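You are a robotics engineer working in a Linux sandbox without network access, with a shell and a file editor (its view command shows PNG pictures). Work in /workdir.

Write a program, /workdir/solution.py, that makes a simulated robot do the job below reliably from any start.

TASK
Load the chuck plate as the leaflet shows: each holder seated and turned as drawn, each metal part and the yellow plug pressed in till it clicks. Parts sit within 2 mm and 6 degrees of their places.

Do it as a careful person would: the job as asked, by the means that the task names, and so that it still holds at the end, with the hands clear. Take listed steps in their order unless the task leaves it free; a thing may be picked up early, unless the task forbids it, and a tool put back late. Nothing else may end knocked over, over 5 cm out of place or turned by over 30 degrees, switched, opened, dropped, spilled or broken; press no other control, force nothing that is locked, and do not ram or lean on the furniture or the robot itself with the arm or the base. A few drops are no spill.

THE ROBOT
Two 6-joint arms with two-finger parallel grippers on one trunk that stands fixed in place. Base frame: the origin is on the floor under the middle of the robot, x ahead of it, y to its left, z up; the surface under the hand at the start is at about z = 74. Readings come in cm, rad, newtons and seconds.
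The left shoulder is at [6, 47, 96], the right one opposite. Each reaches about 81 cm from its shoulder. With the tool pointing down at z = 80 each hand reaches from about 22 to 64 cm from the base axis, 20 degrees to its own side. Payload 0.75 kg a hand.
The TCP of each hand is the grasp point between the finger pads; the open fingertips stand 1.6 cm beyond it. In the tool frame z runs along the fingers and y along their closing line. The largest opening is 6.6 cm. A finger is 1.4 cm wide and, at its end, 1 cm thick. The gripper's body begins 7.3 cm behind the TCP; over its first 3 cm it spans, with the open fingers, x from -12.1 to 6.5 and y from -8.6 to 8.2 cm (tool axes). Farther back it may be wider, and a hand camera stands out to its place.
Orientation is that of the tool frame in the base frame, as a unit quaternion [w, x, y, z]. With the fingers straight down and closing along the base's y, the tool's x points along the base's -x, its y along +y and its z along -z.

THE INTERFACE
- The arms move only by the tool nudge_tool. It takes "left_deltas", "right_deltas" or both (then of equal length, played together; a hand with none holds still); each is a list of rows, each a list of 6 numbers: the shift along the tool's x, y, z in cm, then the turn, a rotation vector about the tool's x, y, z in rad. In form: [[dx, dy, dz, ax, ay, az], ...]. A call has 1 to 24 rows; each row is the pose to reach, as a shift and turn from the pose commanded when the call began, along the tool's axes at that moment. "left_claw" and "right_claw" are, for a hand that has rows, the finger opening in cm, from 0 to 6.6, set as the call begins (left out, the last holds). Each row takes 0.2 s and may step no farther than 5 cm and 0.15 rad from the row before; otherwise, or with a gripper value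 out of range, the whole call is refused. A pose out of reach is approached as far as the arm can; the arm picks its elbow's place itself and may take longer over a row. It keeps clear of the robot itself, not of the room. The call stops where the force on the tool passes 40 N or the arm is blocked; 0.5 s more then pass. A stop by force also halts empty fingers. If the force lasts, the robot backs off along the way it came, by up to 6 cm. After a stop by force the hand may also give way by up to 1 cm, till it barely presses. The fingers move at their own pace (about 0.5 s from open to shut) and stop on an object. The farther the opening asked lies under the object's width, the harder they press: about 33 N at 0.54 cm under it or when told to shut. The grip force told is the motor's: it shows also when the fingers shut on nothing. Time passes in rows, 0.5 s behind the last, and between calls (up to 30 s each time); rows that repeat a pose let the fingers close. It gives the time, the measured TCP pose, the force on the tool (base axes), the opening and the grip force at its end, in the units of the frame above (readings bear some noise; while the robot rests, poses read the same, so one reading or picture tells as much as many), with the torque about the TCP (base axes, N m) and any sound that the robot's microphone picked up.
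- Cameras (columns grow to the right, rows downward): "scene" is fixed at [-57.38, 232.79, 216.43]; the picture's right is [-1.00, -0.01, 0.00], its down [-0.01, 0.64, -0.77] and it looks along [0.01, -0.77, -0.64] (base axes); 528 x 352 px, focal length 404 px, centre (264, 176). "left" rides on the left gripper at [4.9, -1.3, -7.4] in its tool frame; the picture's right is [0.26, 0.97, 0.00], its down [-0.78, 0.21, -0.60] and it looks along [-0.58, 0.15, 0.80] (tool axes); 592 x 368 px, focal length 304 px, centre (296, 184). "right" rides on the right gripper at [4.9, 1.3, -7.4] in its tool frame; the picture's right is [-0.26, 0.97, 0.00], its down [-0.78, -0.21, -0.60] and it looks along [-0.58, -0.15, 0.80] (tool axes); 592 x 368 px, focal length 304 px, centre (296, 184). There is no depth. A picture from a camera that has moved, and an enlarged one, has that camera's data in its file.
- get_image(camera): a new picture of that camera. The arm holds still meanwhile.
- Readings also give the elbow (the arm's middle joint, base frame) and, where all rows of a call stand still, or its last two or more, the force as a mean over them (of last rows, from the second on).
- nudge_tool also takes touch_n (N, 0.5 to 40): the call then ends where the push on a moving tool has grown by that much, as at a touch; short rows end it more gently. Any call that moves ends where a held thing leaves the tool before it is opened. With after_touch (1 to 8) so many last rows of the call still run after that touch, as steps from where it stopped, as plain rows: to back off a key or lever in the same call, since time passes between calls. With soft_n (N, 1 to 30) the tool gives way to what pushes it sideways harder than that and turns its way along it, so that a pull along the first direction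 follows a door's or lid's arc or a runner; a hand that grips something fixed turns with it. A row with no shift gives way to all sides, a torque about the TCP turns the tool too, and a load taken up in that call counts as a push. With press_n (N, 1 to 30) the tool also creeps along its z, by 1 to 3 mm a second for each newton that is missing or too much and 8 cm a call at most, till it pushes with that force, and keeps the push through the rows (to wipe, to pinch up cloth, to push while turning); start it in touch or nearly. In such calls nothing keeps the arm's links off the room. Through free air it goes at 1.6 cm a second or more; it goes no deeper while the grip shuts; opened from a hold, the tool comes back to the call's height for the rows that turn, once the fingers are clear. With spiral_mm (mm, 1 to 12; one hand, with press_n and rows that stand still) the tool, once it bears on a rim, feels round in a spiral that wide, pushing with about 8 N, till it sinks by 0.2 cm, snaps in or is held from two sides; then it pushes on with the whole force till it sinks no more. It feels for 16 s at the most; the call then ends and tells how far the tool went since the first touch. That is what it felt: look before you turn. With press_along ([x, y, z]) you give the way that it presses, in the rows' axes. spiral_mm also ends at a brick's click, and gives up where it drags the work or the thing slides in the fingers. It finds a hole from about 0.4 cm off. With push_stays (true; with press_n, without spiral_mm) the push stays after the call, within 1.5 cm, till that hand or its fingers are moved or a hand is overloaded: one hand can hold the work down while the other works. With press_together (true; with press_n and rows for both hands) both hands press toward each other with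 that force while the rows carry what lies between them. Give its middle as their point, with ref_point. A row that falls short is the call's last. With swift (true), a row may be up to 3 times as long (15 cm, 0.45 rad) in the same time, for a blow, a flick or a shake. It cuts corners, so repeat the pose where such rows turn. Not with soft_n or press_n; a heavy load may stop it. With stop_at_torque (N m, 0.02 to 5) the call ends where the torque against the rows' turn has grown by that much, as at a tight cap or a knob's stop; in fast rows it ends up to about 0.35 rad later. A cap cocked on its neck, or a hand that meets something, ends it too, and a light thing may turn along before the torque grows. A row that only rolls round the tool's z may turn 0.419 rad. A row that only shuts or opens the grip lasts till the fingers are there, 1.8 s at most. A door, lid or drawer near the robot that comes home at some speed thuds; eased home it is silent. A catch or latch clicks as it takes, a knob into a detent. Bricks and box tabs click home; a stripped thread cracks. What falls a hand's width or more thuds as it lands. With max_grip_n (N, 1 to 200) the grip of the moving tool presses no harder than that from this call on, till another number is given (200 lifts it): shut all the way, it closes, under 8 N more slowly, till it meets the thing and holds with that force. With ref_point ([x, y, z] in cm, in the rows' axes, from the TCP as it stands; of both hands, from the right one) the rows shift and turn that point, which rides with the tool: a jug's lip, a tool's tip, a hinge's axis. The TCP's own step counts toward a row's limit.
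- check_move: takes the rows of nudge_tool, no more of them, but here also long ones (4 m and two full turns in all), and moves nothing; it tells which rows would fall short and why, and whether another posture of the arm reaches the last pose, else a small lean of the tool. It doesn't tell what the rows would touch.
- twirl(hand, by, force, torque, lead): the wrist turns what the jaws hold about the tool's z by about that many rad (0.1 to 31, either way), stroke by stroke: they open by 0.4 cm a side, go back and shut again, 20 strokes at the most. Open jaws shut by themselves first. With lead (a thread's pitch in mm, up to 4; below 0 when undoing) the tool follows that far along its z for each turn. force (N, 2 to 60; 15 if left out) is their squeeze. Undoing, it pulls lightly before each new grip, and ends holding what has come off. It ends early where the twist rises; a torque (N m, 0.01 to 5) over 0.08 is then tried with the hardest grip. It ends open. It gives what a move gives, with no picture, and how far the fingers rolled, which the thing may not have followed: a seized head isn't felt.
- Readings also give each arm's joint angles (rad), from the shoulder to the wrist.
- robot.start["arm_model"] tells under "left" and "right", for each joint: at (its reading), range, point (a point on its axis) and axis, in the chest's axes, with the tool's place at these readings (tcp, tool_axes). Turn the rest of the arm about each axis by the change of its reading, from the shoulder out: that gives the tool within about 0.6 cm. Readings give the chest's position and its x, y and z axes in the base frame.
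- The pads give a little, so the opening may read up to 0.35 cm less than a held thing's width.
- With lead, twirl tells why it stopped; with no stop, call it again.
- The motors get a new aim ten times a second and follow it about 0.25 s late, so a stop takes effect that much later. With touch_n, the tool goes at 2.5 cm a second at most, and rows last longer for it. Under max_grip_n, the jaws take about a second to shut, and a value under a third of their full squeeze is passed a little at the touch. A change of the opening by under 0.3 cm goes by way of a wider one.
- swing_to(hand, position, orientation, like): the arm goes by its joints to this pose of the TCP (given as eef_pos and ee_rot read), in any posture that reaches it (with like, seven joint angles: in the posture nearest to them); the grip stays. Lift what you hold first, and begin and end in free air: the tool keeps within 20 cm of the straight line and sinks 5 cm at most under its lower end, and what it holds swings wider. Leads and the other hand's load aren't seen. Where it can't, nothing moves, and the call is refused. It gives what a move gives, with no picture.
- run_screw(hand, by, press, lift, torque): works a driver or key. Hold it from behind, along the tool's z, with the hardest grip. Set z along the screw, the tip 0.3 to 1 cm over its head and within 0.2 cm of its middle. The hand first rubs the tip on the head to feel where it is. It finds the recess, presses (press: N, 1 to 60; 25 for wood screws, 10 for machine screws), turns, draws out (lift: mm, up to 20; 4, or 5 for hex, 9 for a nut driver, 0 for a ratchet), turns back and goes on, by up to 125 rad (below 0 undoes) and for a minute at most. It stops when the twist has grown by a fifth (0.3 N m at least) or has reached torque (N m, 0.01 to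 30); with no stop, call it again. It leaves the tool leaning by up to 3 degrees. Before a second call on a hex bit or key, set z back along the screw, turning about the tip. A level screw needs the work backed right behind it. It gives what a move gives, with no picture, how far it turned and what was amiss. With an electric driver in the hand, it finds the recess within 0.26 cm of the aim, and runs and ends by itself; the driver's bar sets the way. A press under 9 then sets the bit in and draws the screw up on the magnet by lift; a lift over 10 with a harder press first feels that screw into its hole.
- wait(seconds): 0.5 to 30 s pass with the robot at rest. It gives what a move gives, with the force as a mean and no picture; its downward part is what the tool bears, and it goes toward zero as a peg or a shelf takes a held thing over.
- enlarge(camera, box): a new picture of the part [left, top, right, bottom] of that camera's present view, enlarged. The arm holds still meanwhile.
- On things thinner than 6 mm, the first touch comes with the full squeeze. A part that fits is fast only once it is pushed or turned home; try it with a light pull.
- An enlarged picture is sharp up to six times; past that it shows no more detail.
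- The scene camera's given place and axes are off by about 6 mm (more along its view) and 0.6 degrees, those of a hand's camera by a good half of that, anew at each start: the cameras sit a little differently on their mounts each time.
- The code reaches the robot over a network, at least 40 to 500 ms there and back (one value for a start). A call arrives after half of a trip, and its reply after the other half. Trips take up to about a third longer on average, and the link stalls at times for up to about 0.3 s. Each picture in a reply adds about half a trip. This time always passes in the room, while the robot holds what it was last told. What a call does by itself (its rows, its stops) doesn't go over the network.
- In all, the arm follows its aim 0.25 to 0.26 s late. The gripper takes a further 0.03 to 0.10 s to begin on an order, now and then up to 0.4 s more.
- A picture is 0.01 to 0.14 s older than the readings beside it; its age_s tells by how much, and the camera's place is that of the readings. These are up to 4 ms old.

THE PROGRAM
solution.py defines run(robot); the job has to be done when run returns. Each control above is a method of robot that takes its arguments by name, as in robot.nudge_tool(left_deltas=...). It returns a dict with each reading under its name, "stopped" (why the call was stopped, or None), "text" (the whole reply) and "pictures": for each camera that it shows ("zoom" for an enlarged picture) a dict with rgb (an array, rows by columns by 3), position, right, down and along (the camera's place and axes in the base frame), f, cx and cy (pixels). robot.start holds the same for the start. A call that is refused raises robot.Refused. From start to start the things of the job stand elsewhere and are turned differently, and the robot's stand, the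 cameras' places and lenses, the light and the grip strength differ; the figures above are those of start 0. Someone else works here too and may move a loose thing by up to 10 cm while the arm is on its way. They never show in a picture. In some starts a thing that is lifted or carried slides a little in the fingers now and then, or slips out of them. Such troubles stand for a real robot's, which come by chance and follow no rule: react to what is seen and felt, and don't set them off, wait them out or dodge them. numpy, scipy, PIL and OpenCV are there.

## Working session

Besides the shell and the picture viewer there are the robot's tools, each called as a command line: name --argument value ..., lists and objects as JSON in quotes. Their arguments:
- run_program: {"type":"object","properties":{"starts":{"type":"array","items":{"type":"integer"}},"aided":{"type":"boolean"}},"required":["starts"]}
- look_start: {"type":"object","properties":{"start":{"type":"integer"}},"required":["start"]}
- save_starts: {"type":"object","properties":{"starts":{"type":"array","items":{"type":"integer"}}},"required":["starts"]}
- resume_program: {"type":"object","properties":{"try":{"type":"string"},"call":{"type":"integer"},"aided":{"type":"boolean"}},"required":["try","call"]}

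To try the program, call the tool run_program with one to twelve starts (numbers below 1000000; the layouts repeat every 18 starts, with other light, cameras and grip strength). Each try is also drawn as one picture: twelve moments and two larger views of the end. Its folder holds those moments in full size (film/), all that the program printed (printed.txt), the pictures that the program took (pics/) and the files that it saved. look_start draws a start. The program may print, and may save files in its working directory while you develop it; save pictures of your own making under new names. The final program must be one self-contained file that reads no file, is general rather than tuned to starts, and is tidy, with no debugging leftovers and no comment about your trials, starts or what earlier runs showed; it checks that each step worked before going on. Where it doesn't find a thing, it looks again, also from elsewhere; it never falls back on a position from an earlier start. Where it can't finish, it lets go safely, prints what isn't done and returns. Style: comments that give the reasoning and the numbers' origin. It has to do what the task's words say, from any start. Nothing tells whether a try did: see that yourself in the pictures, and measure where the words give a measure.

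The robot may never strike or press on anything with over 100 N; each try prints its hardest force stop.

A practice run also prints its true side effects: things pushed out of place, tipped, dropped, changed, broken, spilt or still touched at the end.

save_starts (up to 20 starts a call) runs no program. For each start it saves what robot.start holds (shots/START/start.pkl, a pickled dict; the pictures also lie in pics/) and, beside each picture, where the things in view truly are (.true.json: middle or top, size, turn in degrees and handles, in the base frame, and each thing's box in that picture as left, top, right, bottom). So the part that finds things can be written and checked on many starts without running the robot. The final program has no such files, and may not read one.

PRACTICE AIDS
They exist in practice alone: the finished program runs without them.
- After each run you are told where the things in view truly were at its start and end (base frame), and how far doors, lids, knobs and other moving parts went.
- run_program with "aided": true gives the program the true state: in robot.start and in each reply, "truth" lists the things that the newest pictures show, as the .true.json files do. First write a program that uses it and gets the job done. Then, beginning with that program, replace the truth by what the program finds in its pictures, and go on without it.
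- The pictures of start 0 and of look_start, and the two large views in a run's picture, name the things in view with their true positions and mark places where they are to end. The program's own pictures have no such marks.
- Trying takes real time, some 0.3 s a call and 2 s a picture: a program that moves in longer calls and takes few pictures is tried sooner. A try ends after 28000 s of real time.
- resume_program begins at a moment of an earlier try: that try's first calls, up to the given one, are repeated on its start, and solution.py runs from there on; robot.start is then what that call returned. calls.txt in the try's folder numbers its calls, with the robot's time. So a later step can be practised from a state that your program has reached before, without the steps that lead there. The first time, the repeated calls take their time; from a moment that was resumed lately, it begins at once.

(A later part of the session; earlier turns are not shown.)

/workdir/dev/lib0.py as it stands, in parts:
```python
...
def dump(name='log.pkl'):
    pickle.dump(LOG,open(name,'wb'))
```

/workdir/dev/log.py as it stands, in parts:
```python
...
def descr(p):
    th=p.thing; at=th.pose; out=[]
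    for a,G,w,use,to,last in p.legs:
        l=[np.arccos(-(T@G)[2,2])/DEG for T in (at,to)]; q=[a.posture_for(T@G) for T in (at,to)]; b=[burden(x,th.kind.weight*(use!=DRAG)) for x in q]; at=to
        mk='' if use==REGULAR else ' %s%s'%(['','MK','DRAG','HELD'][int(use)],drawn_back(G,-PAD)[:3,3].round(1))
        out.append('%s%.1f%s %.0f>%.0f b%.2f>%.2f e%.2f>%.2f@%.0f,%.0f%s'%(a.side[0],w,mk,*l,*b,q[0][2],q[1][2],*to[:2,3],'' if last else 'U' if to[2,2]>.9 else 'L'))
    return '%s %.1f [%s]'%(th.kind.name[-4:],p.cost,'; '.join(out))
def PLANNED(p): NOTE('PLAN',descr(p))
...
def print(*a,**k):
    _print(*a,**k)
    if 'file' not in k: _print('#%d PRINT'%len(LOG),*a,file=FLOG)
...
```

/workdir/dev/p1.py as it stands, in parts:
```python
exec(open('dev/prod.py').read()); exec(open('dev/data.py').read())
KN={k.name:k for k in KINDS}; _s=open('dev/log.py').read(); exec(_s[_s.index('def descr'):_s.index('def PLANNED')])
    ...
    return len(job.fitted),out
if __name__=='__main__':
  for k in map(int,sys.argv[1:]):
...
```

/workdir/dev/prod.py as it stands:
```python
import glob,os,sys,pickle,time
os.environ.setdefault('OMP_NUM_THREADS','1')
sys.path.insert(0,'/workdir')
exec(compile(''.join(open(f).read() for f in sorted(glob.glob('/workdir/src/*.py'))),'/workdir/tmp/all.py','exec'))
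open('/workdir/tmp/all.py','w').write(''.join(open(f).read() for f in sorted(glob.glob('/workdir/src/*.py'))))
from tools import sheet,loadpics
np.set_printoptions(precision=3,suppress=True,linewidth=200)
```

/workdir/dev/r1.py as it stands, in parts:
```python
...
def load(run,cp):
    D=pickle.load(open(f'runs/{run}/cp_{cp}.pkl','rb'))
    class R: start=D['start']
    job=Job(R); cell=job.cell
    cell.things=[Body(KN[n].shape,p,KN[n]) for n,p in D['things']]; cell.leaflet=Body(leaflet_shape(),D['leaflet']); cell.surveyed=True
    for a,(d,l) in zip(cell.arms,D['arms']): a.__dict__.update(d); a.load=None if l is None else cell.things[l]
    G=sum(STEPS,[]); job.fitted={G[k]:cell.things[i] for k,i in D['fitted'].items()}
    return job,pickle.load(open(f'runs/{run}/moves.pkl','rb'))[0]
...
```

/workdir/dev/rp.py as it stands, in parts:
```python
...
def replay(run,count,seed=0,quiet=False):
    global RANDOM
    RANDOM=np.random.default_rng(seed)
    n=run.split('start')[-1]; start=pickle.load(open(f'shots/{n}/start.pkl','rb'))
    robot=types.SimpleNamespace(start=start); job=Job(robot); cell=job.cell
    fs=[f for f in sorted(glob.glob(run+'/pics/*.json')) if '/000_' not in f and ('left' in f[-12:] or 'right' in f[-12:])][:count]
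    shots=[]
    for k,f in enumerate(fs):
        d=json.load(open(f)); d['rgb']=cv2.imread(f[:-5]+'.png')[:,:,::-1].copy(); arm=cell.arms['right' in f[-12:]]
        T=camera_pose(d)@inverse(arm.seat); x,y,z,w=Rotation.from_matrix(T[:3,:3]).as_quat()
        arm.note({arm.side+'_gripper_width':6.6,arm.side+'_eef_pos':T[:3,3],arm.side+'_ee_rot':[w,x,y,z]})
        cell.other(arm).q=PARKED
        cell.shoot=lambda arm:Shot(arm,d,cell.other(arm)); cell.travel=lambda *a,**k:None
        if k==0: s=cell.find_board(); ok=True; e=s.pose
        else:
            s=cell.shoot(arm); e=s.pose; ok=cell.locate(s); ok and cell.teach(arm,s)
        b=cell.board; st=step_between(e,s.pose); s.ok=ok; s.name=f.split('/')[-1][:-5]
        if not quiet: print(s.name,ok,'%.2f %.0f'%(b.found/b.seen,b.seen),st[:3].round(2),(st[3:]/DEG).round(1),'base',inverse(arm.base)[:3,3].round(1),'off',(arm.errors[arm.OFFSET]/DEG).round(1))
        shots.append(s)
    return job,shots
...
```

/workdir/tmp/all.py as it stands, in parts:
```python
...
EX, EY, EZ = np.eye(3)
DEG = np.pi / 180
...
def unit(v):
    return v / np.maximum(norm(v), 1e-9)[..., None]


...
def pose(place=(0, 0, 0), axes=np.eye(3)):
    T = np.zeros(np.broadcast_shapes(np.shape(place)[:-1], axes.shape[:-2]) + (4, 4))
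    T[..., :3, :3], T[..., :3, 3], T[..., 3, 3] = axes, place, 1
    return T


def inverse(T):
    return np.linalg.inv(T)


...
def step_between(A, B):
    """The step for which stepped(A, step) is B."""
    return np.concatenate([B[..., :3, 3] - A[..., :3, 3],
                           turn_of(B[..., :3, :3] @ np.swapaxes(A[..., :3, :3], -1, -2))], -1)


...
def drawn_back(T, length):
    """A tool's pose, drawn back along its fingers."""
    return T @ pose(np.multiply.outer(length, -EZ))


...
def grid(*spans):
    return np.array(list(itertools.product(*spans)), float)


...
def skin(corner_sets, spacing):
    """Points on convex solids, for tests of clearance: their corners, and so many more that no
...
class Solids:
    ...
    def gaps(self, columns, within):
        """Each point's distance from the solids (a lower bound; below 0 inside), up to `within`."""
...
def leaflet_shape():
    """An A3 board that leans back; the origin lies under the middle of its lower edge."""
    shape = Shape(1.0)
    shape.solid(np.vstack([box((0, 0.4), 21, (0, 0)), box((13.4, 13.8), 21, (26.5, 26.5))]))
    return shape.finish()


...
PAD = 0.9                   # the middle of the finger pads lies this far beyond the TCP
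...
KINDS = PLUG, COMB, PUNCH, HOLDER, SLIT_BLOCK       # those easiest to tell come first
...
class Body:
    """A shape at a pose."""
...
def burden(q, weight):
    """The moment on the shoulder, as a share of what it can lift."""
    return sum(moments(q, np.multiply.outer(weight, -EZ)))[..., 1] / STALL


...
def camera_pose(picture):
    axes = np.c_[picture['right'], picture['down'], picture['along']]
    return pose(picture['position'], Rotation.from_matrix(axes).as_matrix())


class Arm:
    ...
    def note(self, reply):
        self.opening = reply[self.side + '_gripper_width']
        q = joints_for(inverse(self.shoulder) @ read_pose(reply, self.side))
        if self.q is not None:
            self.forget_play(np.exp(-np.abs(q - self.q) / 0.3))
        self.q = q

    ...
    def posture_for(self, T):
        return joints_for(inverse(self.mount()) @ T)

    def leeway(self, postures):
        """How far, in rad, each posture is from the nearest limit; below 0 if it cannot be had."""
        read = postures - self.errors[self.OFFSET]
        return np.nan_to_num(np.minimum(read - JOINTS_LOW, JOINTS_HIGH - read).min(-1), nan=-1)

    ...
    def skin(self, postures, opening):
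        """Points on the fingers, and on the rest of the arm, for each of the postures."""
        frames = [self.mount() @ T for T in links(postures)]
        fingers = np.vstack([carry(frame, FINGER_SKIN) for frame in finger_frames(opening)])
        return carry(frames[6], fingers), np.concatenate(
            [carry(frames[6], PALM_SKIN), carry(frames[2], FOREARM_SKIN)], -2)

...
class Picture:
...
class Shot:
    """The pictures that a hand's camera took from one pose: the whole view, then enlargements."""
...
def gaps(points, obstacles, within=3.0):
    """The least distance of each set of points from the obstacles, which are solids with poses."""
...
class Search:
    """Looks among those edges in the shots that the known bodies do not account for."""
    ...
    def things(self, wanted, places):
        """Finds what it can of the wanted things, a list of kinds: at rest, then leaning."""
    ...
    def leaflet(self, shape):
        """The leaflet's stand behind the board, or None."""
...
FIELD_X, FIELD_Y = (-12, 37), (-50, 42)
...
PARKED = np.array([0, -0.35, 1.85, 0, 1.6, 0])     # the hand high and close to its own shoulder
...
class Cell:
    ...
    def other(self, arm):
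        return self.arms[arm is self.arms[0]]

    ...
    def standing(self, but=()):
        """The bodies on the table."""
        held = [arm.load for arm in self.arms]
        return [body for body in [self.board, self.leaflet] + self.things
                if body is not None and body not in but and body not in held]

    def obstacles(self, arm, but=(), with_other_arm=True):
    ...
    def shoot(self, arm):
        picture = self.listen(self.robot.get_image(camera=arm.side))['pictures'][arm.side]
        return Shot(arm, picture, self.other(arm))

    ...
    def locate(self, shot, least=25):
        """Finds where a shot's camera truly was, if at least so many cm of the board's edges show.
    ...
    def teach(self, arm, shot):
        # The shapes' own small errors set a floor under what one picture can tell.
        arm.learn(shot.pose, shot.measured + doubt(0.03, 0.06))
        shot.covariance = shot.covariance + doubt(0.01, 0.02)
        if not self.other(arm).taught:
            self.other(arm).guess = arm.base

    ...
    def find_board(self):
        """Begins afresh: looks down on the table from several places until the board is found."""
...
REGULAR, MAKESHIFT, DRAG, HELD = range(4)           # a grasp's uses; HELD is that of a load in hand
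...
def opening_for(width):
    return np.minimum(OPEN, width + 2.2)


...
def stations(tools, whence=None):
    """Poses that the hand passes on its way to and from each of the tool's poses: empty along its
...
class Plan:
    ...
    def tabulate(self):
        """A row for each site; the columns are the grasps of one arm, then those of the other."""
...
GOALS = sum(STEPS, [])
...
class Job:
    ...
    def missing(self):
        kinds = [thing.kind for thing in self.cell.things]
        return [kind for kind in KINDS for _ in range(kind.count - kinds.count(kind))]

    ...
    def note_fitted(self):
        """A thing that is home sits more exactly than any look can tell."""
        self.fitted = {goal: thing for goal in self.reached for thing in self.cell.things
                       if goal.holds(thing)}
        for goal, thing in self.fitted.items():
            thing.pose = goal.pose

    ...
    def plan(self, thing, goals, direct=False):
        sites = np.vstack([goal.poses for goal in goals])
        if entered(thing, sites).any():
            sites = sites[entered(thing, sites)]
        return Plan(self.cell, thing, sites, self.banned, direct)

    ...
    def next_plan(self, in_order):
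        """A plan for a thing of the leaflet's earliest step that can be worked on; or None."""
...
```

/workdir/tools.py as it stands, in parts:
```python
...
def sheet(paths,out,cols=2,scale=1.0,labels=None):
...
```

```bash
cd /workdir; cat src/c_arm.py; cat tmp/force.py; cat tr.sh sum.sh build.sh
```

```text
# ----------------------------------------------------------------------------------------------
# The arms.  Link lengths and joint ranges are those of robot.start["arm_model"]; the third of
# its seven joints is fixed and left out.  The wrist is kept bent one way, so that each pose has
# one posture and no move passes the straight wrist, where the forearm would spin.
# ----------------------------------------------------------------------------------------------

UPPER_ARM, FOREARM, HAND = np.array([5.96, 0, 30.0]), 30.0, 19.97
JOINT_AXES = np.array([EZ, EY, EY, EZ, EY, EZ])
# The ranges less a margin for the commands' lead, with elbow and wrist never quite stretched.
JOINTS_LOW = np.array([-2.0, -1.6, 0.42, -2.4, 0.17, -2.95])
JOINTS_HIGH = np.array([2.0, 1.18, 2.7, 2.4, 2.08, 2.95])
OPEN, SQUEEZE = 6.6, 0.8    # the fingers press their hardest from 0.54 cm under a thing's width
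BOARD_HEIGHT = 75.0         # the task's table height of 74, and the board's thickness


class Stuck(Exception):
    """A step could not be done as planned."""


class Stopped(Stuck):
    """A move ended before its last row."""


@contextlib.contextmanager
def reported(kind=Stuck):
    """Trouble of this kind ends the block and is printed, but goes no further."""
    try:
        yield
    except kind as trouble:
        print(trouble)


def links(q):
    """The frames of the six joints and of the tool, in the shoulder's frame."""
    frames, T = [], pose()
    for k, reach in enumerate((0 * EZ, 0 * EZ, UPPER_ARM, 0 * EZ, FOREARM * EZ, 0 * EZ)):
        T = T @ pose(reach, about(JOINT_AXES[k], q[..., k]))
        frames.append(T)
    return frames + [T @ pose(HAND * EZ)]


def joints_for(T):
    """The joint angles that put the tool at T in the shoulder's frame; NaN beyond its reach."""
    wrist = T[..., :3, 3] - HAND * T[..., :3, 2]
    upper, kink = norm(UPPER_ARM), np.arctan2(UPPER_ARM[0], UPPER_ARM[2])
    bend = (norm(wrist) ** 2 - upper ** 2 - FOREARM ** 2) / (2 * upper * FOREARM)
    elbow = np.arccos(np.clip(bend, -1, 1))
    swing = np.arctan2(wrist[..., 1], wrist[..., 0])
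    lean = (np.arctan2(norm(wrist[..., :2]), wrist[..., 2])
            - np.arctan2(FOREARM * np.sin(elbow), upper + FOREARM * np.cos(elbow)))
    M = about(EY, -lean - elbow) @ about(EZ, -swing) @ T[..., :3, :3]
    q = np.stack([swing, lean - kink, elbow + kink, np.arctan2(M[..., 1, 2], M[..., 0, 2]),
                  np.arccos(np.clip(M[..., 2, 2], -1, 1)),
                  np.arctan2(M[..., 2, 1], -M[..., 2, 0])], -1)
    return np.where(np.abs(bend)[..., None] <= 1, q, np.nan)


def jacobians(q):
    """How the elbow, the wrist and the pads move, in m for each rad of each joint."""
    frames = links(q)
    axes = np.stack([T[..., :3, :3] @ axis for T, axis in zip(frames, JOINT_AXES)], -2)
    origins = np.stack([T[..., :3, 3] for T in frames[:6]], -2)
    return [np.cross(axes, T[..., None, :3, 3] - origins) * (np.arange(6) < joints)[:, None] / 100
            for T, joints in ((frames[2], 2), (frames[4], 3), (drawn_back(frames[6], -PAD), 6))]


def levers(q):
    """The lever, in units of 50 cm, with which the hand's weight bears on each joint."""
    _, wrist, pads = jacobians(q)
    return -(0.43 * wrist + 0.57 * pads)[..., 2] / 0.5


def moments(q, force):
    """The moments on the joints, in N m, of the arm's own weight and of a force at the pads.

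    The arm weighs like 8 N at the elbow, 8 N at the wrist and 3.5 N at the pads.
    """
    elbow, wrist, pads = jacobians(q)
    return -(7.9 * elbow + 7.9 * wrist + 3.5 * pads)[..., 2], (pads @ force[..., None])[..., 0]


# Measured from how far the readings trail the commands.  The motors make up for only a part of
# the arm's own weight, and the shoulder's gear has so much friction under load that it cannot
# lift against more than STALL, though it holds and lowers much more.
STIFFNESS = np.array([260, 260, 230, 50, 42, 50])               # N m / rad
UNBALANCED = np.array([0, 0.72, 0.53, 0.55, 0.3, 0])            # share of the own weight
FRICTION = np.array([0.15, 0.3, 0.3, 0.14, 0.18, 0.16]) * DEG
FRICTION_SHARE = np.array([0, 0.36, 0.1, 0.05, 0.05, 0])        # of the moment on the joint
STALL = 11.5                                                    # N m


def burden(q, weight):
    """The moment on the shoulder, as a share of what it can lift."""
    return sum(moments(q, np.multiply.outer(weight, -EZ)))[..., 1] / STALL


def trail(q, force, ways):
    """How far each joint trails its command; `ways` tells, from -1 to 1, which way it moves."""
    own, outer = moments(q, force)
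    band = FRICTION + FRICTION_SHARE * np.abs(own + outer) / STIFFNESS
    return ways * band - (UNBALANCED * own + outer) / STIFFNESS


# The gripper in the tool's frame, as the task gives it and as the other hand's camera shows it.
# A finger's y counts from its pad.
FINGER = [np.vstack([box((-0.4, 0.7), (0, 0.3), (1.65, 1.65)), box((-0.8, 0.9), (0, 1), (0.6, 0.6)),
                     box((-2.1, 1.7), (0.4, 2.5), (-3, -3))]),
          np.vstack([box((-2.1, 1.7), (0.4, 2.5), (-3, -3)), box(2.8, (0.6, 2.6), (-4.4, -4.4)),
                     box(2.2, (0.6, 2.6), (-7.3, -7.3))])]
PALM = [box(3.0, 8.6, (-10.0, -7.3)), box((-12.1, -4), 2.8, (-14.0, -9.0)),
        box((3, 6.5), 2.6, (-9.6, -6.9)), box((-4.5, 3), 3.5, (-22.0, -10.0))]
FINGER_SOLIDS, PALM_SOLIDS = Solids(FINGER), Solids(PALM)
FOREARM_SOLIDS = Solids([box(3.5, 4.0, (-3.0, FOREARM + 3))])
FINGER_SKIN, FOREARM_SKIN = skin(FINGER, 0.7), skin(FOREARM_SOLIDS.corners, 4.0)
# The palm's front comes close over the tops of tall parts, so its points lie closer together.
PALM_SKIN = np.vstack([[point for point in skin(PALM, 0.85) if point[2] > -9.7],
                       [point for point in skin(PALM, 1.8) if point[2] <= -9.7]])


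def finger_frames(opening):
    """The second finger is the first one's mirror image."""
    return [np.diag([1.0, side, 1, 1]) @ pose(EY * opening / 2) for side in (1, -1)]


def read_pose(reply, side):
    w, x, y, z = reply[side + '_ee_rot']
    return pose(reply[side + '_eef_pos'], Rotation.from_quat([x, y, z, w]).as_matrix())


def camera_pose(picture):
    axes = np.c_[picture['right'], picture['down'], picture['along']]
    return pose(picture['position'], Rotation.from_matrix(axes).as_matrix())


class Arm:
    """One arm, and what has been learnt about where its readings are wrong.

    The tool truly lies millimetres and degrees from where it is read.  Each picture of the board
    tells where the camera truly is, and a Kalman filter puts that down to five causes, six
    numbers each: the shoulder's place against the board, an offset of each joint, its sag under
    the hand's weight, its play (which is forgotten as the joint moves on), and the camera's seat.
    """

    SHOULDER, OFFSET, SAG, PLAY, SEAT = (slice(6 * k, 6 * k + 6) for k in range(5))
    PLAY_SIZE = 0.15 * DEG

    def __init__(self, robot, side):
        start = robot.start
        self.robot, self.side = robot, side
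        self.shoulder = pose(np.add(start['chest position'], start['arm_model'][side]['point'][1]))
        self.seat = inverse(read_pose(start, side)) @ camera_pose(start['pictures'][side])
        self.load, self.held = None, None           # the thing held, and its pose before the camera
        self.gripped = OPEN                         # the width of what was gripped last
        self.q = None
        self.unlearn()
        self.note(start)
        self.rebase()

    def unlearn(self):
        self.guess = pose(-BOARD_HEIGHT * EZ)       # of the base frame's pose in the board's
        self.taught = False
        self.strength = 0.96                        # the burden that it is trusted to lift
        self.errors = np.zeros(30)
        # The task gives the errors' sizes: 2 to 6 degrees at the tool, 3.5 mm and 0.35 degrees at
        # the camera's seat.  Shoulder and elbow move the tool by millimetres, so they err less.
        self.spread = np.diag(np.r_[2, 2, 0.3, np.array([0.15, 0.15, 3, 1, 1, 1, 2, 2, 3]) * DEG,
                                    np.array([0, 1, 1, 3, 3, 0]) * DEG + 1e-4, [self.PLAY_SIZE] * 6,
                                    [0.3] * 3, [0.3 * DEG] * 3] ** 2)

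    def note(self, reply):
        self.opening = reply[self.side + '_gripper_width']
        q = joints_for(inverse(self.shoulder) @ read_pose(reply, self.side))
        if self.q is not None:
            self.forget_play(np.exp(-np.abs(q - self.q) / 0.3))
        self.q = q

    def rebase(self):
        """At the start and after a stop, the command is known only to lie near the reading."""
        self.wanted, self.push, self.command_doubt = self.q, np.zeros(3), 25.0
        self.command = links(self.q + 0.5 * trail(self.q, -self.weight * EZ, 0))[6]

    @property
    def weight(self):
        return self.load.kind.weight if self.load else 0.0

    def forget_play(self, kept):
        keep = np.ones(30)
        keep[self.PLAY] = kept
        self.errors = keep * self.errors
        self.spread *= np.outer(keep, keep)
        self.spread += np.diag(1 - keep ** 2) * self.PLAY_SIZE ** 2

    def mount(self, errors=None):
        """The shoulder's frame in the board's."""
        errors = self.errors if errors is None else errors
        return stepped(self.guess @ self.shoulder, errors[..., self.SHOULDER])

    @property
    def base(self):
        return self.mount() @ inverse(self.shoulder)

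    def joint_errors(self, q, errors):
        return errors[..., self.OFFSET] + errors[..., self.PLAY] + errors[..., self.SAG] * levers(q)

    @property
    def posture(self):
        """The true joint angles.  All planning is done in these."""
        return self.q + self.joint_errors(self.q, self.errors)

    @property
    def aim(self):
        """The posture that the arm was last told to take."""
        return self.wanted + self.joint_errors(self.wanted, self.errors)

    @property
    def tool(self):
        return self.tool_at(self.posture)

    @property
    def eye(self):
        """The camera's pose in the tool's frame."""
        return stepped(self.seat, self.errors[self.SEAT])

    @property
    def in_hand(self):
        return self.eye @ self.held

    def tool_at(self, posture):
        return self.mount() @ links(posture)[6]

    def posture_for(self, T):
        return joints_for(inverse(self.mount()) @ T)

    def leeway(self, postures):
        """How far, in rad, each posture is from the nearest limit; below 0 if it cannot be had."""
        read = postures - self.errors[self.OFFSET]
        return np.nan_to_num(np.minimum(read - JOINTS_LOW, JOINTS_HIGH - read).min(-1), nan=-1)

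    def camera_model(self):
        """The camera's pose, and how it changes with each of the errors."""
        errors = self.errors + np.vstack([np.zeros(30), 1e-4 * np.eye(30)])
        cameras = (self.mount(errors) @ links(self.q + self.joint_errors(self.q, errors))[6]
                   @ stepped(self.seat, errors[:, self.SEAT]))
        return cameras[0], step_between(cameras[0], cameras[1:]).T / 1e-4

    def camera(self):
        """Where the camera is expected, and the covariance of that."""
        camera, slope = self.camera_model()
        return camera, slope @ self.spread @ slope.T

    def learn(self, camera, covariance):
        before, self.taught = self.errors, True
        for _ in range(3):                  # degrees of error are too much for one linear step
            expected, slope = self.camera_model()
            gain = self.spread @ slope.T @ inverse(slope @ self.spread @ slope.T + covariance)
            self.errors = before + gain @ (step_between(expected, camera)
                                           + slope @ (self.errors - before))
        self.spread = self.spread - gain @ slope @ self.spread
        self.spread = (self.spread + self.spread.T) / 2

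    def fingers(self):
        return [(FINGER_SOLIDS, self.tool @ frame) for frame in finger_frames(self.opening)]

    def parts(self, posture=None):
        """The solids of the hand and the forearm, each with its pose."""
        frames = [self.mount() @ T for T in links(self.posture if posture is None else posture)]
        return [(PALM_SOLIDS, frames[6]), (FOREARM_SOLIDS, frames[2])] + [
            (FINGER_SOLIDS, frames[6] @ frame) for frame in finger_frames(self.opening)]

    def skin(self, postures, opening):
        """Points on the fingers, and on the rest of the arm, for each of the postures."""
        frames = [self.mount() @ T for T in links(postures)]
        fingers = np.vstack([carry(frame, FINGER_SKIN) for frame in finger_frames(opening)])
        return carry(frames[6], fingers), np.concatenate(
            [carry(frames[6], PALM_SKIN), carry(frames[2], FOREARM_SKIN)], -2)

    def nudge(self, postures, rest=0, claw=None, push=None):
        """Passes through the postures, one a row, and stands for `rest` rows at the end.

        Each command leads its joint by the sag and the friction to be expected, and by what it
        takes to exert `push` (in N; given, even as zero, whenever the hand may touch something).
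        Rows count from the last command, so that is kept track of; and after a free move, what
        the joints trail by beyond expectation corrects it.
        """
        wanted = postures - self.joint_errors(postures, self.errors)
        ways = [np.zeros(6)]
        for step in np.diff(np.vstack([self.q, wanted]), axis=0):
            ways.append(np.clip(ways[-1] + step / (0.08 * DEG), -1, 1))
        # The push changes gradually over the rows.
        before, self.push = self.push, np.zeros(3) if push is None else push
        pushes = np.linspace(before, self.push, len(wanted) + 1)[1:]
        force = -self.weight * EZ - pushes @ self.mount()[:3, :3]
        trails = trail(wanted, force, np.array(ways[1:]))
        rows = step_between(pose(), inverse(self.command) @ links(wanted + trails)[6])
        # A change of the lead can make the first step longer than a row may be.
        first = int(max(norm(rows[0, :3]) / 4.5, norm(rows[0, 3:]) / 0.14)) + 1
        rows = np.vstack([np.outer(np.arange(1, first) / first, rows[0]), rows, *rows[[-1] * rest]])
        order = {self.side + '_deltas': rows[:24].round(5).tolist()}
        if claw is not None:
            order[self.side + '_claw'] = float(claw)
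        try:
            reply = self.robot.nudge_tool(**order)
        except self.robot.Refused as refusal:
            raise Stuck(f'the {self.side} arm refused a move: {refusal}') from None
        self.note(reply)
        self.wanted, self.command = wanted[-1], self.command @ stepped(pose(), rows[:24][-1])
        surprise = step_between(self.command, links(self.q + trails[-1])[6])
        if reply['stopped']:
            self.rebase()
        elif push is None and norm(surprise[:3]) < 1.5 + self.command_doubt / 10:
            gain = self.command_doubt / (self.command_doubt + 1)
            self.command, self.command_doubt = stepped(self.command, gain * surprise), gain + 0.15
        elif push is None:                  # one large surprise may be a touch, but not a series
            self.command_doubt += 15
        return reply


class Restart(Exception): pass
CUTS=[2,5]
@wrap(Job,'place')
def _(f,job,arm,leg):
    if CUTS and len(job.fitted)==CUTS[0]:
        CUTS.pop(0); print('FORCED RESTART'); raise Restart
    return f(job,arm,leg)
@wrap(Job,'work')
def _(f,job,*a):
    try: f(job,*a)
    except Restart: pass
#!/bin/bash
# tr.sh run from to [all]
awk -F'[# ]' -v a=$2 -v b=$3 '$2>=a && $2<=b' runs/$1/trace.txt | if [ -n "$4" ]; then cat; else grep -v " reg \| refit "; fi | sed 's/: the force on the tool.*//' | cut -c1-175
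#!/bin/bash
# condensed view of a trace
grep "PLAN\| laid \| sink \|PRINT\|stopped in\|END\|SLITS" $1/trace.txt | sed 's/: the force on the tool.*//' | awk '/PLAN/{printf "\n%s",$0; nl=1; next} /sink/{gsub(/\[/,"");split($6,a,"|"); if(nl)printf "\n    "; nl=0; printf "%d:%.1f ",$3,a[1]; next} {printf "\n   %s",$0; nl=1}' | cut -c1-220; echo
#!/bin/bash
# usage: build.sh [extra files appended]  -> solution.py
cat src/*.py "$@" > solution.py
```

```bash
cd /workdir; cat > dev/lookouts.py <<'E'
import sys,glob,json,numpy as np
run=sys.argv[1]
for f in sorted(glob.glob(run+'/pics/*.json')):
    if 'scene' in f or 'zoom' in f: continue
    d=json.load(open(f)); p=np.array(d['position'])
    if p[2]>112 and p[0]<32: print(f.split('/')[-1][:-5],p)
E
python dev/lookouts.py runs/045_start126; python dev/lookouts.py runs/045_start131; ls runs/045_start131/pics | grep png | awk -F_ '$1>=390' | tr '\n' ' '
```

```text
005_left [ 22.51   8.74 117.6 ]
347_right [ 22.74  -8.8  117.59]
363_left [ 27.09  23.21 112.37]
431_left [ 22.74  16.82 117.46]
000_left [ 26.46  71.91 113.57]
005_left [ 22.9    8.6  117.44]
414_right [ 22.6   -8.56 117.68]
461_left [ 22.88  17.19 117.71]
472_left [ 29.3  -13.45 113.67]
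392_right.png 394_right.png 396_right.png 397_zoom.png 401_right.png 403_right.png 409_left.png 412_right.png 414_right.png 418_left.png 422_left.png 424_left.png 426_left.png 429_left.png 431_left.png 436_right.png 438_right.png 441_right.png 443_right.png 446_right.png 450_right.png 454_left.png 458_right.png 461_left.png 463_left.png 465_left.png 468_left.png 470_left.png 472_left.png 476_left.png 479_right.png 481_right.png 484_right.png 487_right.png 493_right.png 497_right.png 501_left.png 504_right.png 
```

```bash
cd /workdir; cat > dev/rq.py <<'E'
# replay a later survey of a run: replay(run, first, count, fitted goal numbers) ; pictures with zooms
exec(open('dev/prod.py').read())
import json,types
def load(f):
    d=json.load(open(f)); d['rgb']=cv2.imread(f[:-5]+'.png')[:,:,::-1].copy(); return d
def replay(run,first,count,fitted=(),seed=0,quiet=False):
    global RANDOM
    RANDOM=np.random.default_rng(seed)
    n=run.split('start')[-1]; start=pickle.load(open(f'shots/{n}/start.pkl','rb'))
    robot=types.SimpleNamespace(start=start); job=Job(robot); cell=job.cell
    for k in fitted:
        g=GOALS[k]; cell.things.append(Body(g.kind.shape,g.pose,g.kind)); job.reached.add(g)
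    job.note_fitted()
    al=[f for f in sorted(glob.glob(run+'/pics/*.json')) if int(f.split('/')[-1][:3])>=first and 'scene' not in f]
    fs=[f for f in al if 'zoom' not in f][:count]
    shots=[]
    for k,f in enumerate(fs):
        d=load(f); arm=cell.arms['right' in f[-12:]]
        T=camera_pose(d)@inverse(arm.seat); x,y,z,w=Rotation.from_matrix(T[:3,:3]).as_quat()
        arm.note({arm.side+'_gripper_width':6.6,arm.side+'_eef_pos':T[:3,3],arm.side+'_ee_rot':[w,x,y,z]})
        cell.other(arm).q=PARKED
        cell.shoot=lambda arm:Shot(arm,d,cell.other(arm)); cell.travel=lambda *a,**k:None
        if k==0: s=cell.find_board(); ok=True; e=s.pose
        else:
            s=cell.shoot(arm); e=s.pose
            nx=al[al.index(f)+1] if al.index(f)+1<len(al) else ''
            if 'zoom' in nx: s.pictures.append(Picture(load(nx)))
            ok=cell.locate(s); ok and cell.teach(arm,s)
        b=cell.board; st=step_between(e,s.pose); s.ok=ok; s.name=f.split('/')[-1][:-5]
        if not quiet: print(s.name,ok,'%.2f %.0f'%(b.found/b.seen,b.seen),st[:3].round(2),(st[3:]/DEG).round(1))
        shots.append(s)
    return job,shots
def descr(p):
    if p is None: return None
    th=p.thing; at=th.pose; out=[]
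    for a,G,w,use,to,last in p.legs:
        l=[np.arccos(-(T@G)[2,2])/DEG for T in (at,to)]; q=[a.posture_for(T@G) for T in (at,to)]; b=[burden(x,th.kind.weight*(use!=DRAG)) for x in q]; at=to
        mk='' if use==REGULAR else ' %s%s'%(['','MK','DRAG','HELD'][int(use)],drawn_back(G,-PAD)[:3,3].round(1))
        out.append('%s%.1f%s %.0f>%.0f b%.2f>%.2f e%.2f>%.2f@%.0f,%.0f%s'%(a.side[0],w,mk,*l,*b,q[0][2],q[1][2],*to[:2,3],'' if last else 'U' if to[2,2]>.9 else 'L'))
    return '%s %.1f [%s]'%(th.kind.name[-4:],p.cost,'; '.join(out))
if __name__=='__main__' and 'rq.py' in sys.argv[0]:
    job,shots=replay(sys.argv[1],int(sys.argv[2]),int(sys.argv[3]),eval(sys.argv[4]),int(sys.argv[5]) if len(sys.argv)>5 else 0); cell=job.cell
    t=time.time(); cell.leaflet=Search(shots,cell.standing()).leaflet(leaflet_shape()); print('leaflet',cell.leaflet and cell.leaflet.pose[:3,3])
    F=Search(shots,cell.standing()).things(job.missing(),grid(np.arange(*FIELD_X),np.arange(*FIELD_Y),[0])); cell.things+=F
    for b in F: print(b.kind.name,b.pose[:3,3].round(1),b.pose[:3,2].round(2),'m %.2f r %.2f found %.0f'%(b.merit,b.found/b.seen,b.found))
    print(time.time()-t,'missing',[k.name for k in job.missing()]); cell.surveyed=True; p=job.next_plan(True); print(descr(p))
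E
(python dev/rq.py runs/045_start131 414 13 'range(6)' > tmp/o1.txt 2>&1 & python dev/rq.py runs/045_start126 347 13 '[0,1]' > tmp/o2.txt 2>&1; wait); cat tmp/o1.txt tmp/o2.txt; nproc
```

```text
414_right True 0.86 579 [0. 0. 0.] [0. 0. 0.]
418_left True 0.98 282 [2.91 0.01 0.32] [-1.6 -1.9 -0.5]
422_left True 0.92 278 [-1.25 -0.88  0.03] [-1.4  0.6 -2. ]
424_left True 0.79 280 [-0.2  -0.14  0.03] [ 0.3 -0.4 -0.2]
426_left True 0.85 280 [ 0.08 -0.11 -0.05] [-0.   0.   0.2]
429_left True 0.85 216 [ 0.03 -0.18 -0.02] [-0.3 -0.4 -0.1]
431_left True 0.95 266 [0.09 0.07 0.04] [0.3 0.2 0.1]
436_right True 0.94 201 [-1.66 -0.76  0.53] [-1.3 -2.1 -0.6]
438_right True 0.84 313 [-0.03  0.04 -0.1 ] [0.  0.2 0.1]
441_right True 0.87 485 [ 0.   -0.07  0.32] [0.3 0.3 0.3]
443_right True 0.90 519 [ 0.13  0.03 -0.19] [0.1 0.2 0.1]
446_right True 0.79 212 [-0.35  0.07 -0.04] [-0.2 -0.3  0.1]
450_right True 0.87 334 [0.   0.01 0.01] [-0.1 -0.1  0. ]
leaflet [32.862 -7.035 -0.845]
plug [14.1 -2.   1.5] [ 0.55 -0.8  -0.25] m 0.40 r 0.87 found 132
19.462188243865967 missing []
None
347_right True 0.95 515 [0. 0. 0.] [0. 0. 0.]
350_left True 0.85 316 [-0.05 -0.32  0.05] [1.  0.2 3.4]
352_left True 0.77 236 [ 0.01 -0.35  0.17] [-0.1 -0.3 -0. ]
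356_left True 0.75 239 [-0.26  0.01  0.  ] [-0.7  0.1 -0. ]
358_left True 0.86 139 [ 0.14 -0.05  0.1 ] [ 0.1  0.1 -0. ]
360_left True 0.77 444 [ 0.07 -0.07 -0.06] [ 0.3  0.4 -0.1]
363_left True 0.85 548 [ 0.02 -0.01  0.11] [-0.1  0.1  0.1]
366_right True 0.90 227 [ 0.03 -0.52  0.44] [-0.5 -0.2 -0.2]
369_right True 0.80 242 [0.15 0.2  0.08] [ 0.1 -0.2  0. ]
372_right True 0.88 386 [ 0.26  0.11 -0.15] [0.  0.2 0.1]
378_right True 0.87 342 [0.05 0.1  0.  ] [-0.1  0.3  0. ]
380_right True 0.89 387 [0.03 0.   0.25] [ 0.1 -0.2  0.1]
382_right True 0.87 192 [-0.02 -0.04 -0.05] [ 0.2  0.1 -0. ]
leaflet [35.384  4.482 -0.901]
plug [11.  -8.9  2.1] [-0.01 -0.02  1.  ] m 0.41 r 0.66 found 143
brass comb [ 25.7 -25.8   2.4] [-0.01  0.01  1.  ] m 0.41 r 0.90 found 345
dovetail punch [  5.3 -24.    3.8] [0. 0. 1.] m 0.34 r 0.78 found 234
slit block [15.6 -3.8  5.1] [-0. -0.  1.] m 0.38 r 0.86 found 254
84.28993558883667 missing ['holder']
None
2
```

```bash
cd /workdir; cat > tmp/q1.py <<'E'
exec(open('dev/rq.py').read().split("if __name__")[0])
job,shots=replay('runs/045_start131',414,13,range(6),quiet=True); cell=job.cell
cell.leaflet=Search(shots,cell.standing()).leaflet(leaflet_shape())
F=Search(shots,cell.standing()).things(job.missing(),grid(np.arange(*FIELD_X),np.arange(*FIELD_Y),[0])); cell.things+=F; cell.surveyed=True
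pickle.dump(dict(arms=[{k:v for k,v in a.__dict__.items() if k not in('robot','load')} for a in cell.arms],leaflet=cell.leaflet.pose,things=[(b.kind.name,b.pose) for b in cell.things]),open('tmp/st131.pkl','wb'))
th=F[0]; print(th.pose.round(2))
p=job.plan(th,[GOALS[-1]]); print(descr(p))
c=p.costs[0]; print(np.sort(c)[:10],p.tested[0].sum(),np.bincount(p.uses))
z=th.pose[:3,2]; y=unit(np.cross(EZ,z)); th.pose=pose(th.pose[:3,3],np.c_[np.cross(y,z),y,z])
p=job.plan(th,[GOALS[-1]]); print(descr(p))
c=p.costs[0]; print(np.sort(c)[:10],p.tested[0].sum(),np.bincount(p.uses))
E
python tmp/q1.py; cat dev/prod.py; cat dev/p1.py
```

```text
[[-0.18  0.81  0.55 14.07]
 [ 0.18  0.58 -0.8  -2.02]
 [-0.97 -0.05 -0.25  1.51]
 [ 0.    0.    0.    1.  ]]
plug inf []
import glob,os,sys,pickle,time
os.environ.setdefault('OMP_NUM_THREADS','1')
sys.path.insert(0,'/workdir')
exec(compile(''.join(open(f).read() for f in sorted(glob.glob('/workdir/src/*.py'))),'/workdir/tmp/all.py','exec'))
open('/workdir/tmp/all.py','w').write(''.join(open(f).read() for f in sorted(glob.glob('/workdir/src/*.py'))))
from tools import sheet,loadpics
np.set_printoptions(precision=3,suppress=True,linewidth=200)
exec(open('dev/prod.py').read()); exec(open('dev/data.py').read())
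KN={k.name:k for k in KINDS}; _s=open('dev/log.py').read(); exec(_s[_s.index('def descr'):_s.index('def PLANNED')])
def mkjob(k):
    L,X=pickle.load(open(f'/workdir/runs/{RUNS.get(k,"010")}_start{k}/log.pkl','rb'))
    class R: start=X['start']
    job=Job(R); cell=job.cell; F,Lp,P=pickle.load(open(f'tmp/found{k}.pkl','rb'))
    for a,(g,e,s) in zip(cell.arms,X['arms']): a.guess,a.errors,a.spread=g,e,s; a.q=PARKED.copy()
    cell.leaflet=Body(leaflet_shape(),Lp); cell.things=[Body(KN[n].shape,p,KN[n]) for n,p in F]; cell.surveyed=True
    for b in cell.things:
        if b.kind is SLIT_BLOCK and k in(0,2,4,9,15): b.pose=b.pose@pose(axes=about(EX,np.pi))
    return job
def mkcell(k): return mkjob(k).cell
def setq(a,q): a.q=q-a.joint_errors(q,a.errors); a.q=q-a.joint_errors(a.q,a.errors)
def simulate(job,routes=True):
    cell=job.cell; out=[]
    for n in range(30):
        p=job.next_plan(True)
        if not p: break
        a,G,w,use,site,last=p.legs[0]; th=p.thing; msg=descr(p)
        if routes and use!=DRAG:
          try:
            setq(cell.other(a),PARKED); a.opening=opening_for(w); cell.route(a,a.posture_for(drawn_back(th.pose@G,BACK_OFF)))
            a.load,a.opening,a.held=th,w,inverse(a.eye)@inverse(G); path=a.posture_for(raised(th.pose@G,np.linspace(0,LIFT,12)))
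            if burden(path[0],a.weight)>a.strength: path=shoulder_spared(path)
            setq(a,path[-1]); t=time.time(); legs=cell.route(a,a.posture_for(raised(site,mouth_of(th.kind,site)+2.8)@G))
            if len(legs)>3 or time.time()-t>3: msg+=' R%d/%.0fs/room%.1f'%(len(legs),time.time()-t,cell.room(a,np.vstack(legs)).min())
          except Stuck as e: msg+=' NOROUTE(%s)'%('loaded' if a.load else 'empty')
          a.load=None; setq(a,a.posture_for(drawn_back(site@G,BACK_OFF))); 
        th.pose=site; job.reached|={g for g in sum(STEPS,[]) if g.holds(th)}; job.note_fitted()
        if p.cost>7 or 'R' in msg: out.append(msg)
    return len(job.fitted),out
if __name__=='__main__':
  for k in map(int,sys.argv[1:]):
    job=mkjob(k); t=time.time(); n,out=simulate(job)
    print(k,'done',n,'t%.0f'%(time.time()-t),'\n    '.join(['']+out),flush=True)Traceback (most recent call last):
  File "/workdir/tmp/q1.py", line 8, in <module>
    c=p.costs[0]; print(np.sort(c)[:10],p.tested[0].sum(),np.bincount(p.uses))
                                                          ~~~~~~~~~~~^^^^^^^^
TypeError: Cannot cast array data from dtype('float64') to dtype('int64') according to the rule 'safe'
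```

```bash
cd /workdir; cat > dev/st.py <<'E'
exec(open('dev/rq.py').read().split("if __name__")[0])
KN={k.name:k for k in KINDS}
def mk(n,fitted=(),path=None):
    D=pickle.load(open(path or f'tmp/st{n}.pkl','rb')); start=pickle.load(open(f'shots/{n}/start.pkl','rb'))
    job=Job(types.SimpleNamespace(start=start)); cell=job.cell
    for a,d in zip(cell.arms,D['arms']): a.__dict__.update(d); a.q=PARKED.copy()
    cell.leaflet=Body(leaflet_shape(),D['leaflet']); cell.things=[Body(KN[k].shape,p,KN[k]) for k,p in D['things']]; cell.surveyed=True
    job.reached={GOALS[k] for k in fitted}; job.note_fitted(); return job
E
cat > tmp/q2.py <<'E'
exec(open('dev/st.py').read())
job=mk(131,range(6)); cell=job.cell; th=cell.things[-1]
def show(p):
    print(descr(p)); c=p.costs[0]; o=np.argsort(c)[:10]; print(c[o],p.tested[0].sum(),np.bincount(p.uses.astype(int)),p.uses[o%len(p.uses)], o//len(p.uses))
    print('goal',np.sort(p.costs[1:p.ends].min(0))[:5],'stop',len(p.sites),np.sort(p.costs[p.ends:].min(1))[:5])
    for k in o[:5]:
        G=p.grasps[k%len(p.uses)]; print('  ',(th.pose@G)[:3,2].round(2),G[:3,2].round(2),p.costs[1:,k].min())
show(job.plan(th,[GOALS[-1]]))
z=th.pose[:3,2]; y=unit(np.cross(EZ,z)); th.pose=pose(th.pose[:3,3],np.c_[np.cross(y,z),y,z])
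show(job.plan(th,[GOALS[-1]]))
E
python tmp/q2.py
```

```text
plug inf []
[0.547 0.547 0.626 0.626 0.707 0.707 0.758 0.758 0.948 1.085] 3 [396  10] [0. 0. 0. 0. 0. 0. 0. 0. 0. 0.] [1 1 1 1 1 1 1 1 1 1]
goal [0.018 0.018 0.018 0.018 0.018] stop 757 [0.508 0.508 0.508 0.508 0.508]
   [ 0.42  0.15 -0.89] [0.81 0.47 0.34] inf
   [ 0.42  0.15 -0.89] [0.81 0.47 0.34] inf
   [ 0.34  0.3  -0.89] [0.85 0.49 0.17] inf
   [ 0.34  0.3  -0.89] [0.85 0.49 0.17] inf
   [ 0.49 -0.01 -0.87] [0.75 0.43 0.5 ] inf
plug inf []
[0.65  0.65  0.772 0.772 0.885 0.885 1.009 1.009 1.048 1.124] 4 [396] [0 0 0 0 0 0 0 0 0 0] [1 1 1 1 1 1 1 1 1 1]
goal [0.018 0.018 0.018 0.018 0.018] stop 757 [0.508 0.508 0.508 0.508 0.508]
   [ 0.46  0.16 -0.87] [0.81 0.47 0.34] inf
   [ 0.46  0.16 -0.87] [0.81 0.47 0.34] inf
   [ 0.52  0.   -0.85] [0.75 0.43 0.5 ] inf
   [ 0.52  0.   -0.85] [0.75 0.43 0.5 ] inf
   [ 0.38  0.32 -0.87] [0.85 0.49 0.17] inf
```

```bash
cd /workdir; cat > tmp/q2.py <<'E'
exec(open('dev/st.py').read())
job=mk(131,range(6)); cell=job.cell; th=cell.things[-1]
z=th.pose[:3,2]; y=unit(np.cross(EZ,z)); th.pose=pose(th.pose[:3,3],np.c_[np.cross(y,z),y,z])
p=job.plan(th,[GOALS[-1]],direct=True); p.tabulate(); n=len(p.grasps)
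arm=cell.arms[1]
for k in range(n):
    G=p.grasps[k]; T=th.pose@G
    if G[2,2]<0.1 and abs(T[2,1])<0.1 and T[2,2]<0:
        st=stations(T[None]); q=arm.posture_for(st); f,r=arm.skin(q,opening_for(2.22))
        print(k,T[:3,2].round(2),T[:3,0].round(2),G[2,2].round(2),p.costs[0,n+k].round(2),q[0,0].round(2),arm.leeway(q).min().round(2),gaps(f,p.obstacles[1]).min().round(2),gaps(r,p.obstacles[1]).min().round(2),'goal',p.costs[1:,n+k].min().round(2))
E
python tmp/q2.py
```

```text
216 [-0.57  0.82 -0.09] [ 0.05 -0.08 -1.  ] -0.94 inf [nan nan nan nan nan nan] -1.0 3.0 3.0 goal 0.26
217 [-0.55  0.79 -0.27] [ 0.15 -0.22 -0.96] -0.87 inf [nan nan nan nan nan nan] -1.0 3.0 3.0 goal 0.58
218 [-0.51  0.74 -0.43] [ 0.24 -0.35 -0.9 ] -0.77 inf [nan nan nan nan nan nan] -1.0 2.0 3.0 goal 1.02
219 [-0.46  0.67 -0.58] [ 0.33 -0.48 -0.82] -0.64 inf [ 0.41  1.44  0.33  0.93  1.6  -1.83] -1.0 0.13 0.35 goal 1.57
220 [-0.4   0.58 -0.71] [ 0.4  -0.59 -0.7 ] -0.5 inf [ 0.45  1.3   0.52  0.77  1.49 -1.85] -0.12 0.11 2.12 goal 2.26
221 [-0.32  0.47 -0.82] [ 0.47 -0.68 -0.57] -0.34 inf [ 0.5   1.21  0.61  0.61  1.41 -1.79] -0.03 0.12 3.0 goal inf
222 [-0.24  0.34 -0.91] [ 0.52 -0.75 -0.42] -0.17 2.45 [ 0.55  1.16  0.65  0.44  1.36 -1.71] 0.02 0.16 3.0 goal inf
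223 [-0.14  0.21 -0.97] [ 0.55 -0.8  -0.25] -0.0 1.87 [ 0.61  1.14  0.66  0.26  1.34 -1.61] 0.04 0.23 3.0 goal inf
238 [-0.14  0.21 -0.97] [-0.55  0.8   0.25] 0.0 1.87 [0.61 1.14 0.66 0.26 1.34 1.53] 0.04 0.3 3.0 goal inf
239 [-0.24  0.34 -0.91] [-0.52  0.75  0.42] -0.17 2.45 [0.55 1.16 0.65 0.44 1.36 1.43] 0.02 0.28 3.0 goal 4.22
240 [-0.32  0.47 -0.82] [-0.47  0.68  0.57] -0.34 inf [0.5  1.21 0.61 0.61 1.41 1.35] -0.03 0.29 2.41 goal 3.17
241 [-0.4   0.58 -0.71] [-0.4   0.59  0.7 ] -0.5 inf [0.45 1.3  0.52 0.77 1.49 1.3 ] -0.12 0.32 0.15 goal 2.28
242 [-0.46  0.67 -0.58] [-0.33  0.48  0.82] -0.64 inf [0.41 1.44 0.33 0.93 1.6  1.31] -1.0 0.37 -2.0 goal 1.57
243 [-0.51  0.74 -0.43] [-0.24  0.35  0.9 ] -0.77 inf [nan nan nan nan nan nan] -1.0 1.9 0.44 goal 1.02
244 [-0.55  0.79 -0.27] [-0.15  0.22  0.96] -0.87 inf [nan nan nan nan nan nan] -1.0 3.0 3.0 goal 0.58
245 [-0.57  0.82 -0.09] [-0.05  0.08  1.  ] -0.94 inf [nan nan nan nan nan nan] -1.0 3.0 3.0 goal 0.26
```

```bash
cd /workdir; python - <<'E'
import json,cv2,numpy as np
from tools import sheet
ims=[];names=[]
for n in ('387_right','392_right','394_right','396_right'):
    d=json.load(open(f'runs/045_start131/pics/{n}.json')); im=cv2.imread(f'runs/045_start131/pics/{n}.png')
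    for P,c in (([54.9,-14.7,77.0],(0,0,255)),([49.4,-7.1,76.5],(255,0,0))):
        v=np.array(P)-d['position']; x,y,z=v@d['right'],v@d['down'],v@d['along']
        if z>1: cv2.circle(im,(int(d['f']*x/z+d['cx']),int(d['f']*y/z+d['cy'])),5,c,1)
    print(n,d['position'],d['along']); ims.append(im); names.append(n)
sheet(ims,'tmp/s.png',2,1.3,names)
E
```

```text
387_right [31.57, -17.22, 101.58] [0.5645, -0.1687, -0.808]
392_right [58.53, -18.32, 92.66] [-0.4491, 0.4103, -0.7937]
394_right [56.26, -17.55, 108.31] [-0.1624, 0.1221, -0.9791]
396_right [51.01, -37.6, 97.14] [0.0494, 0.862, -0.5045]
```

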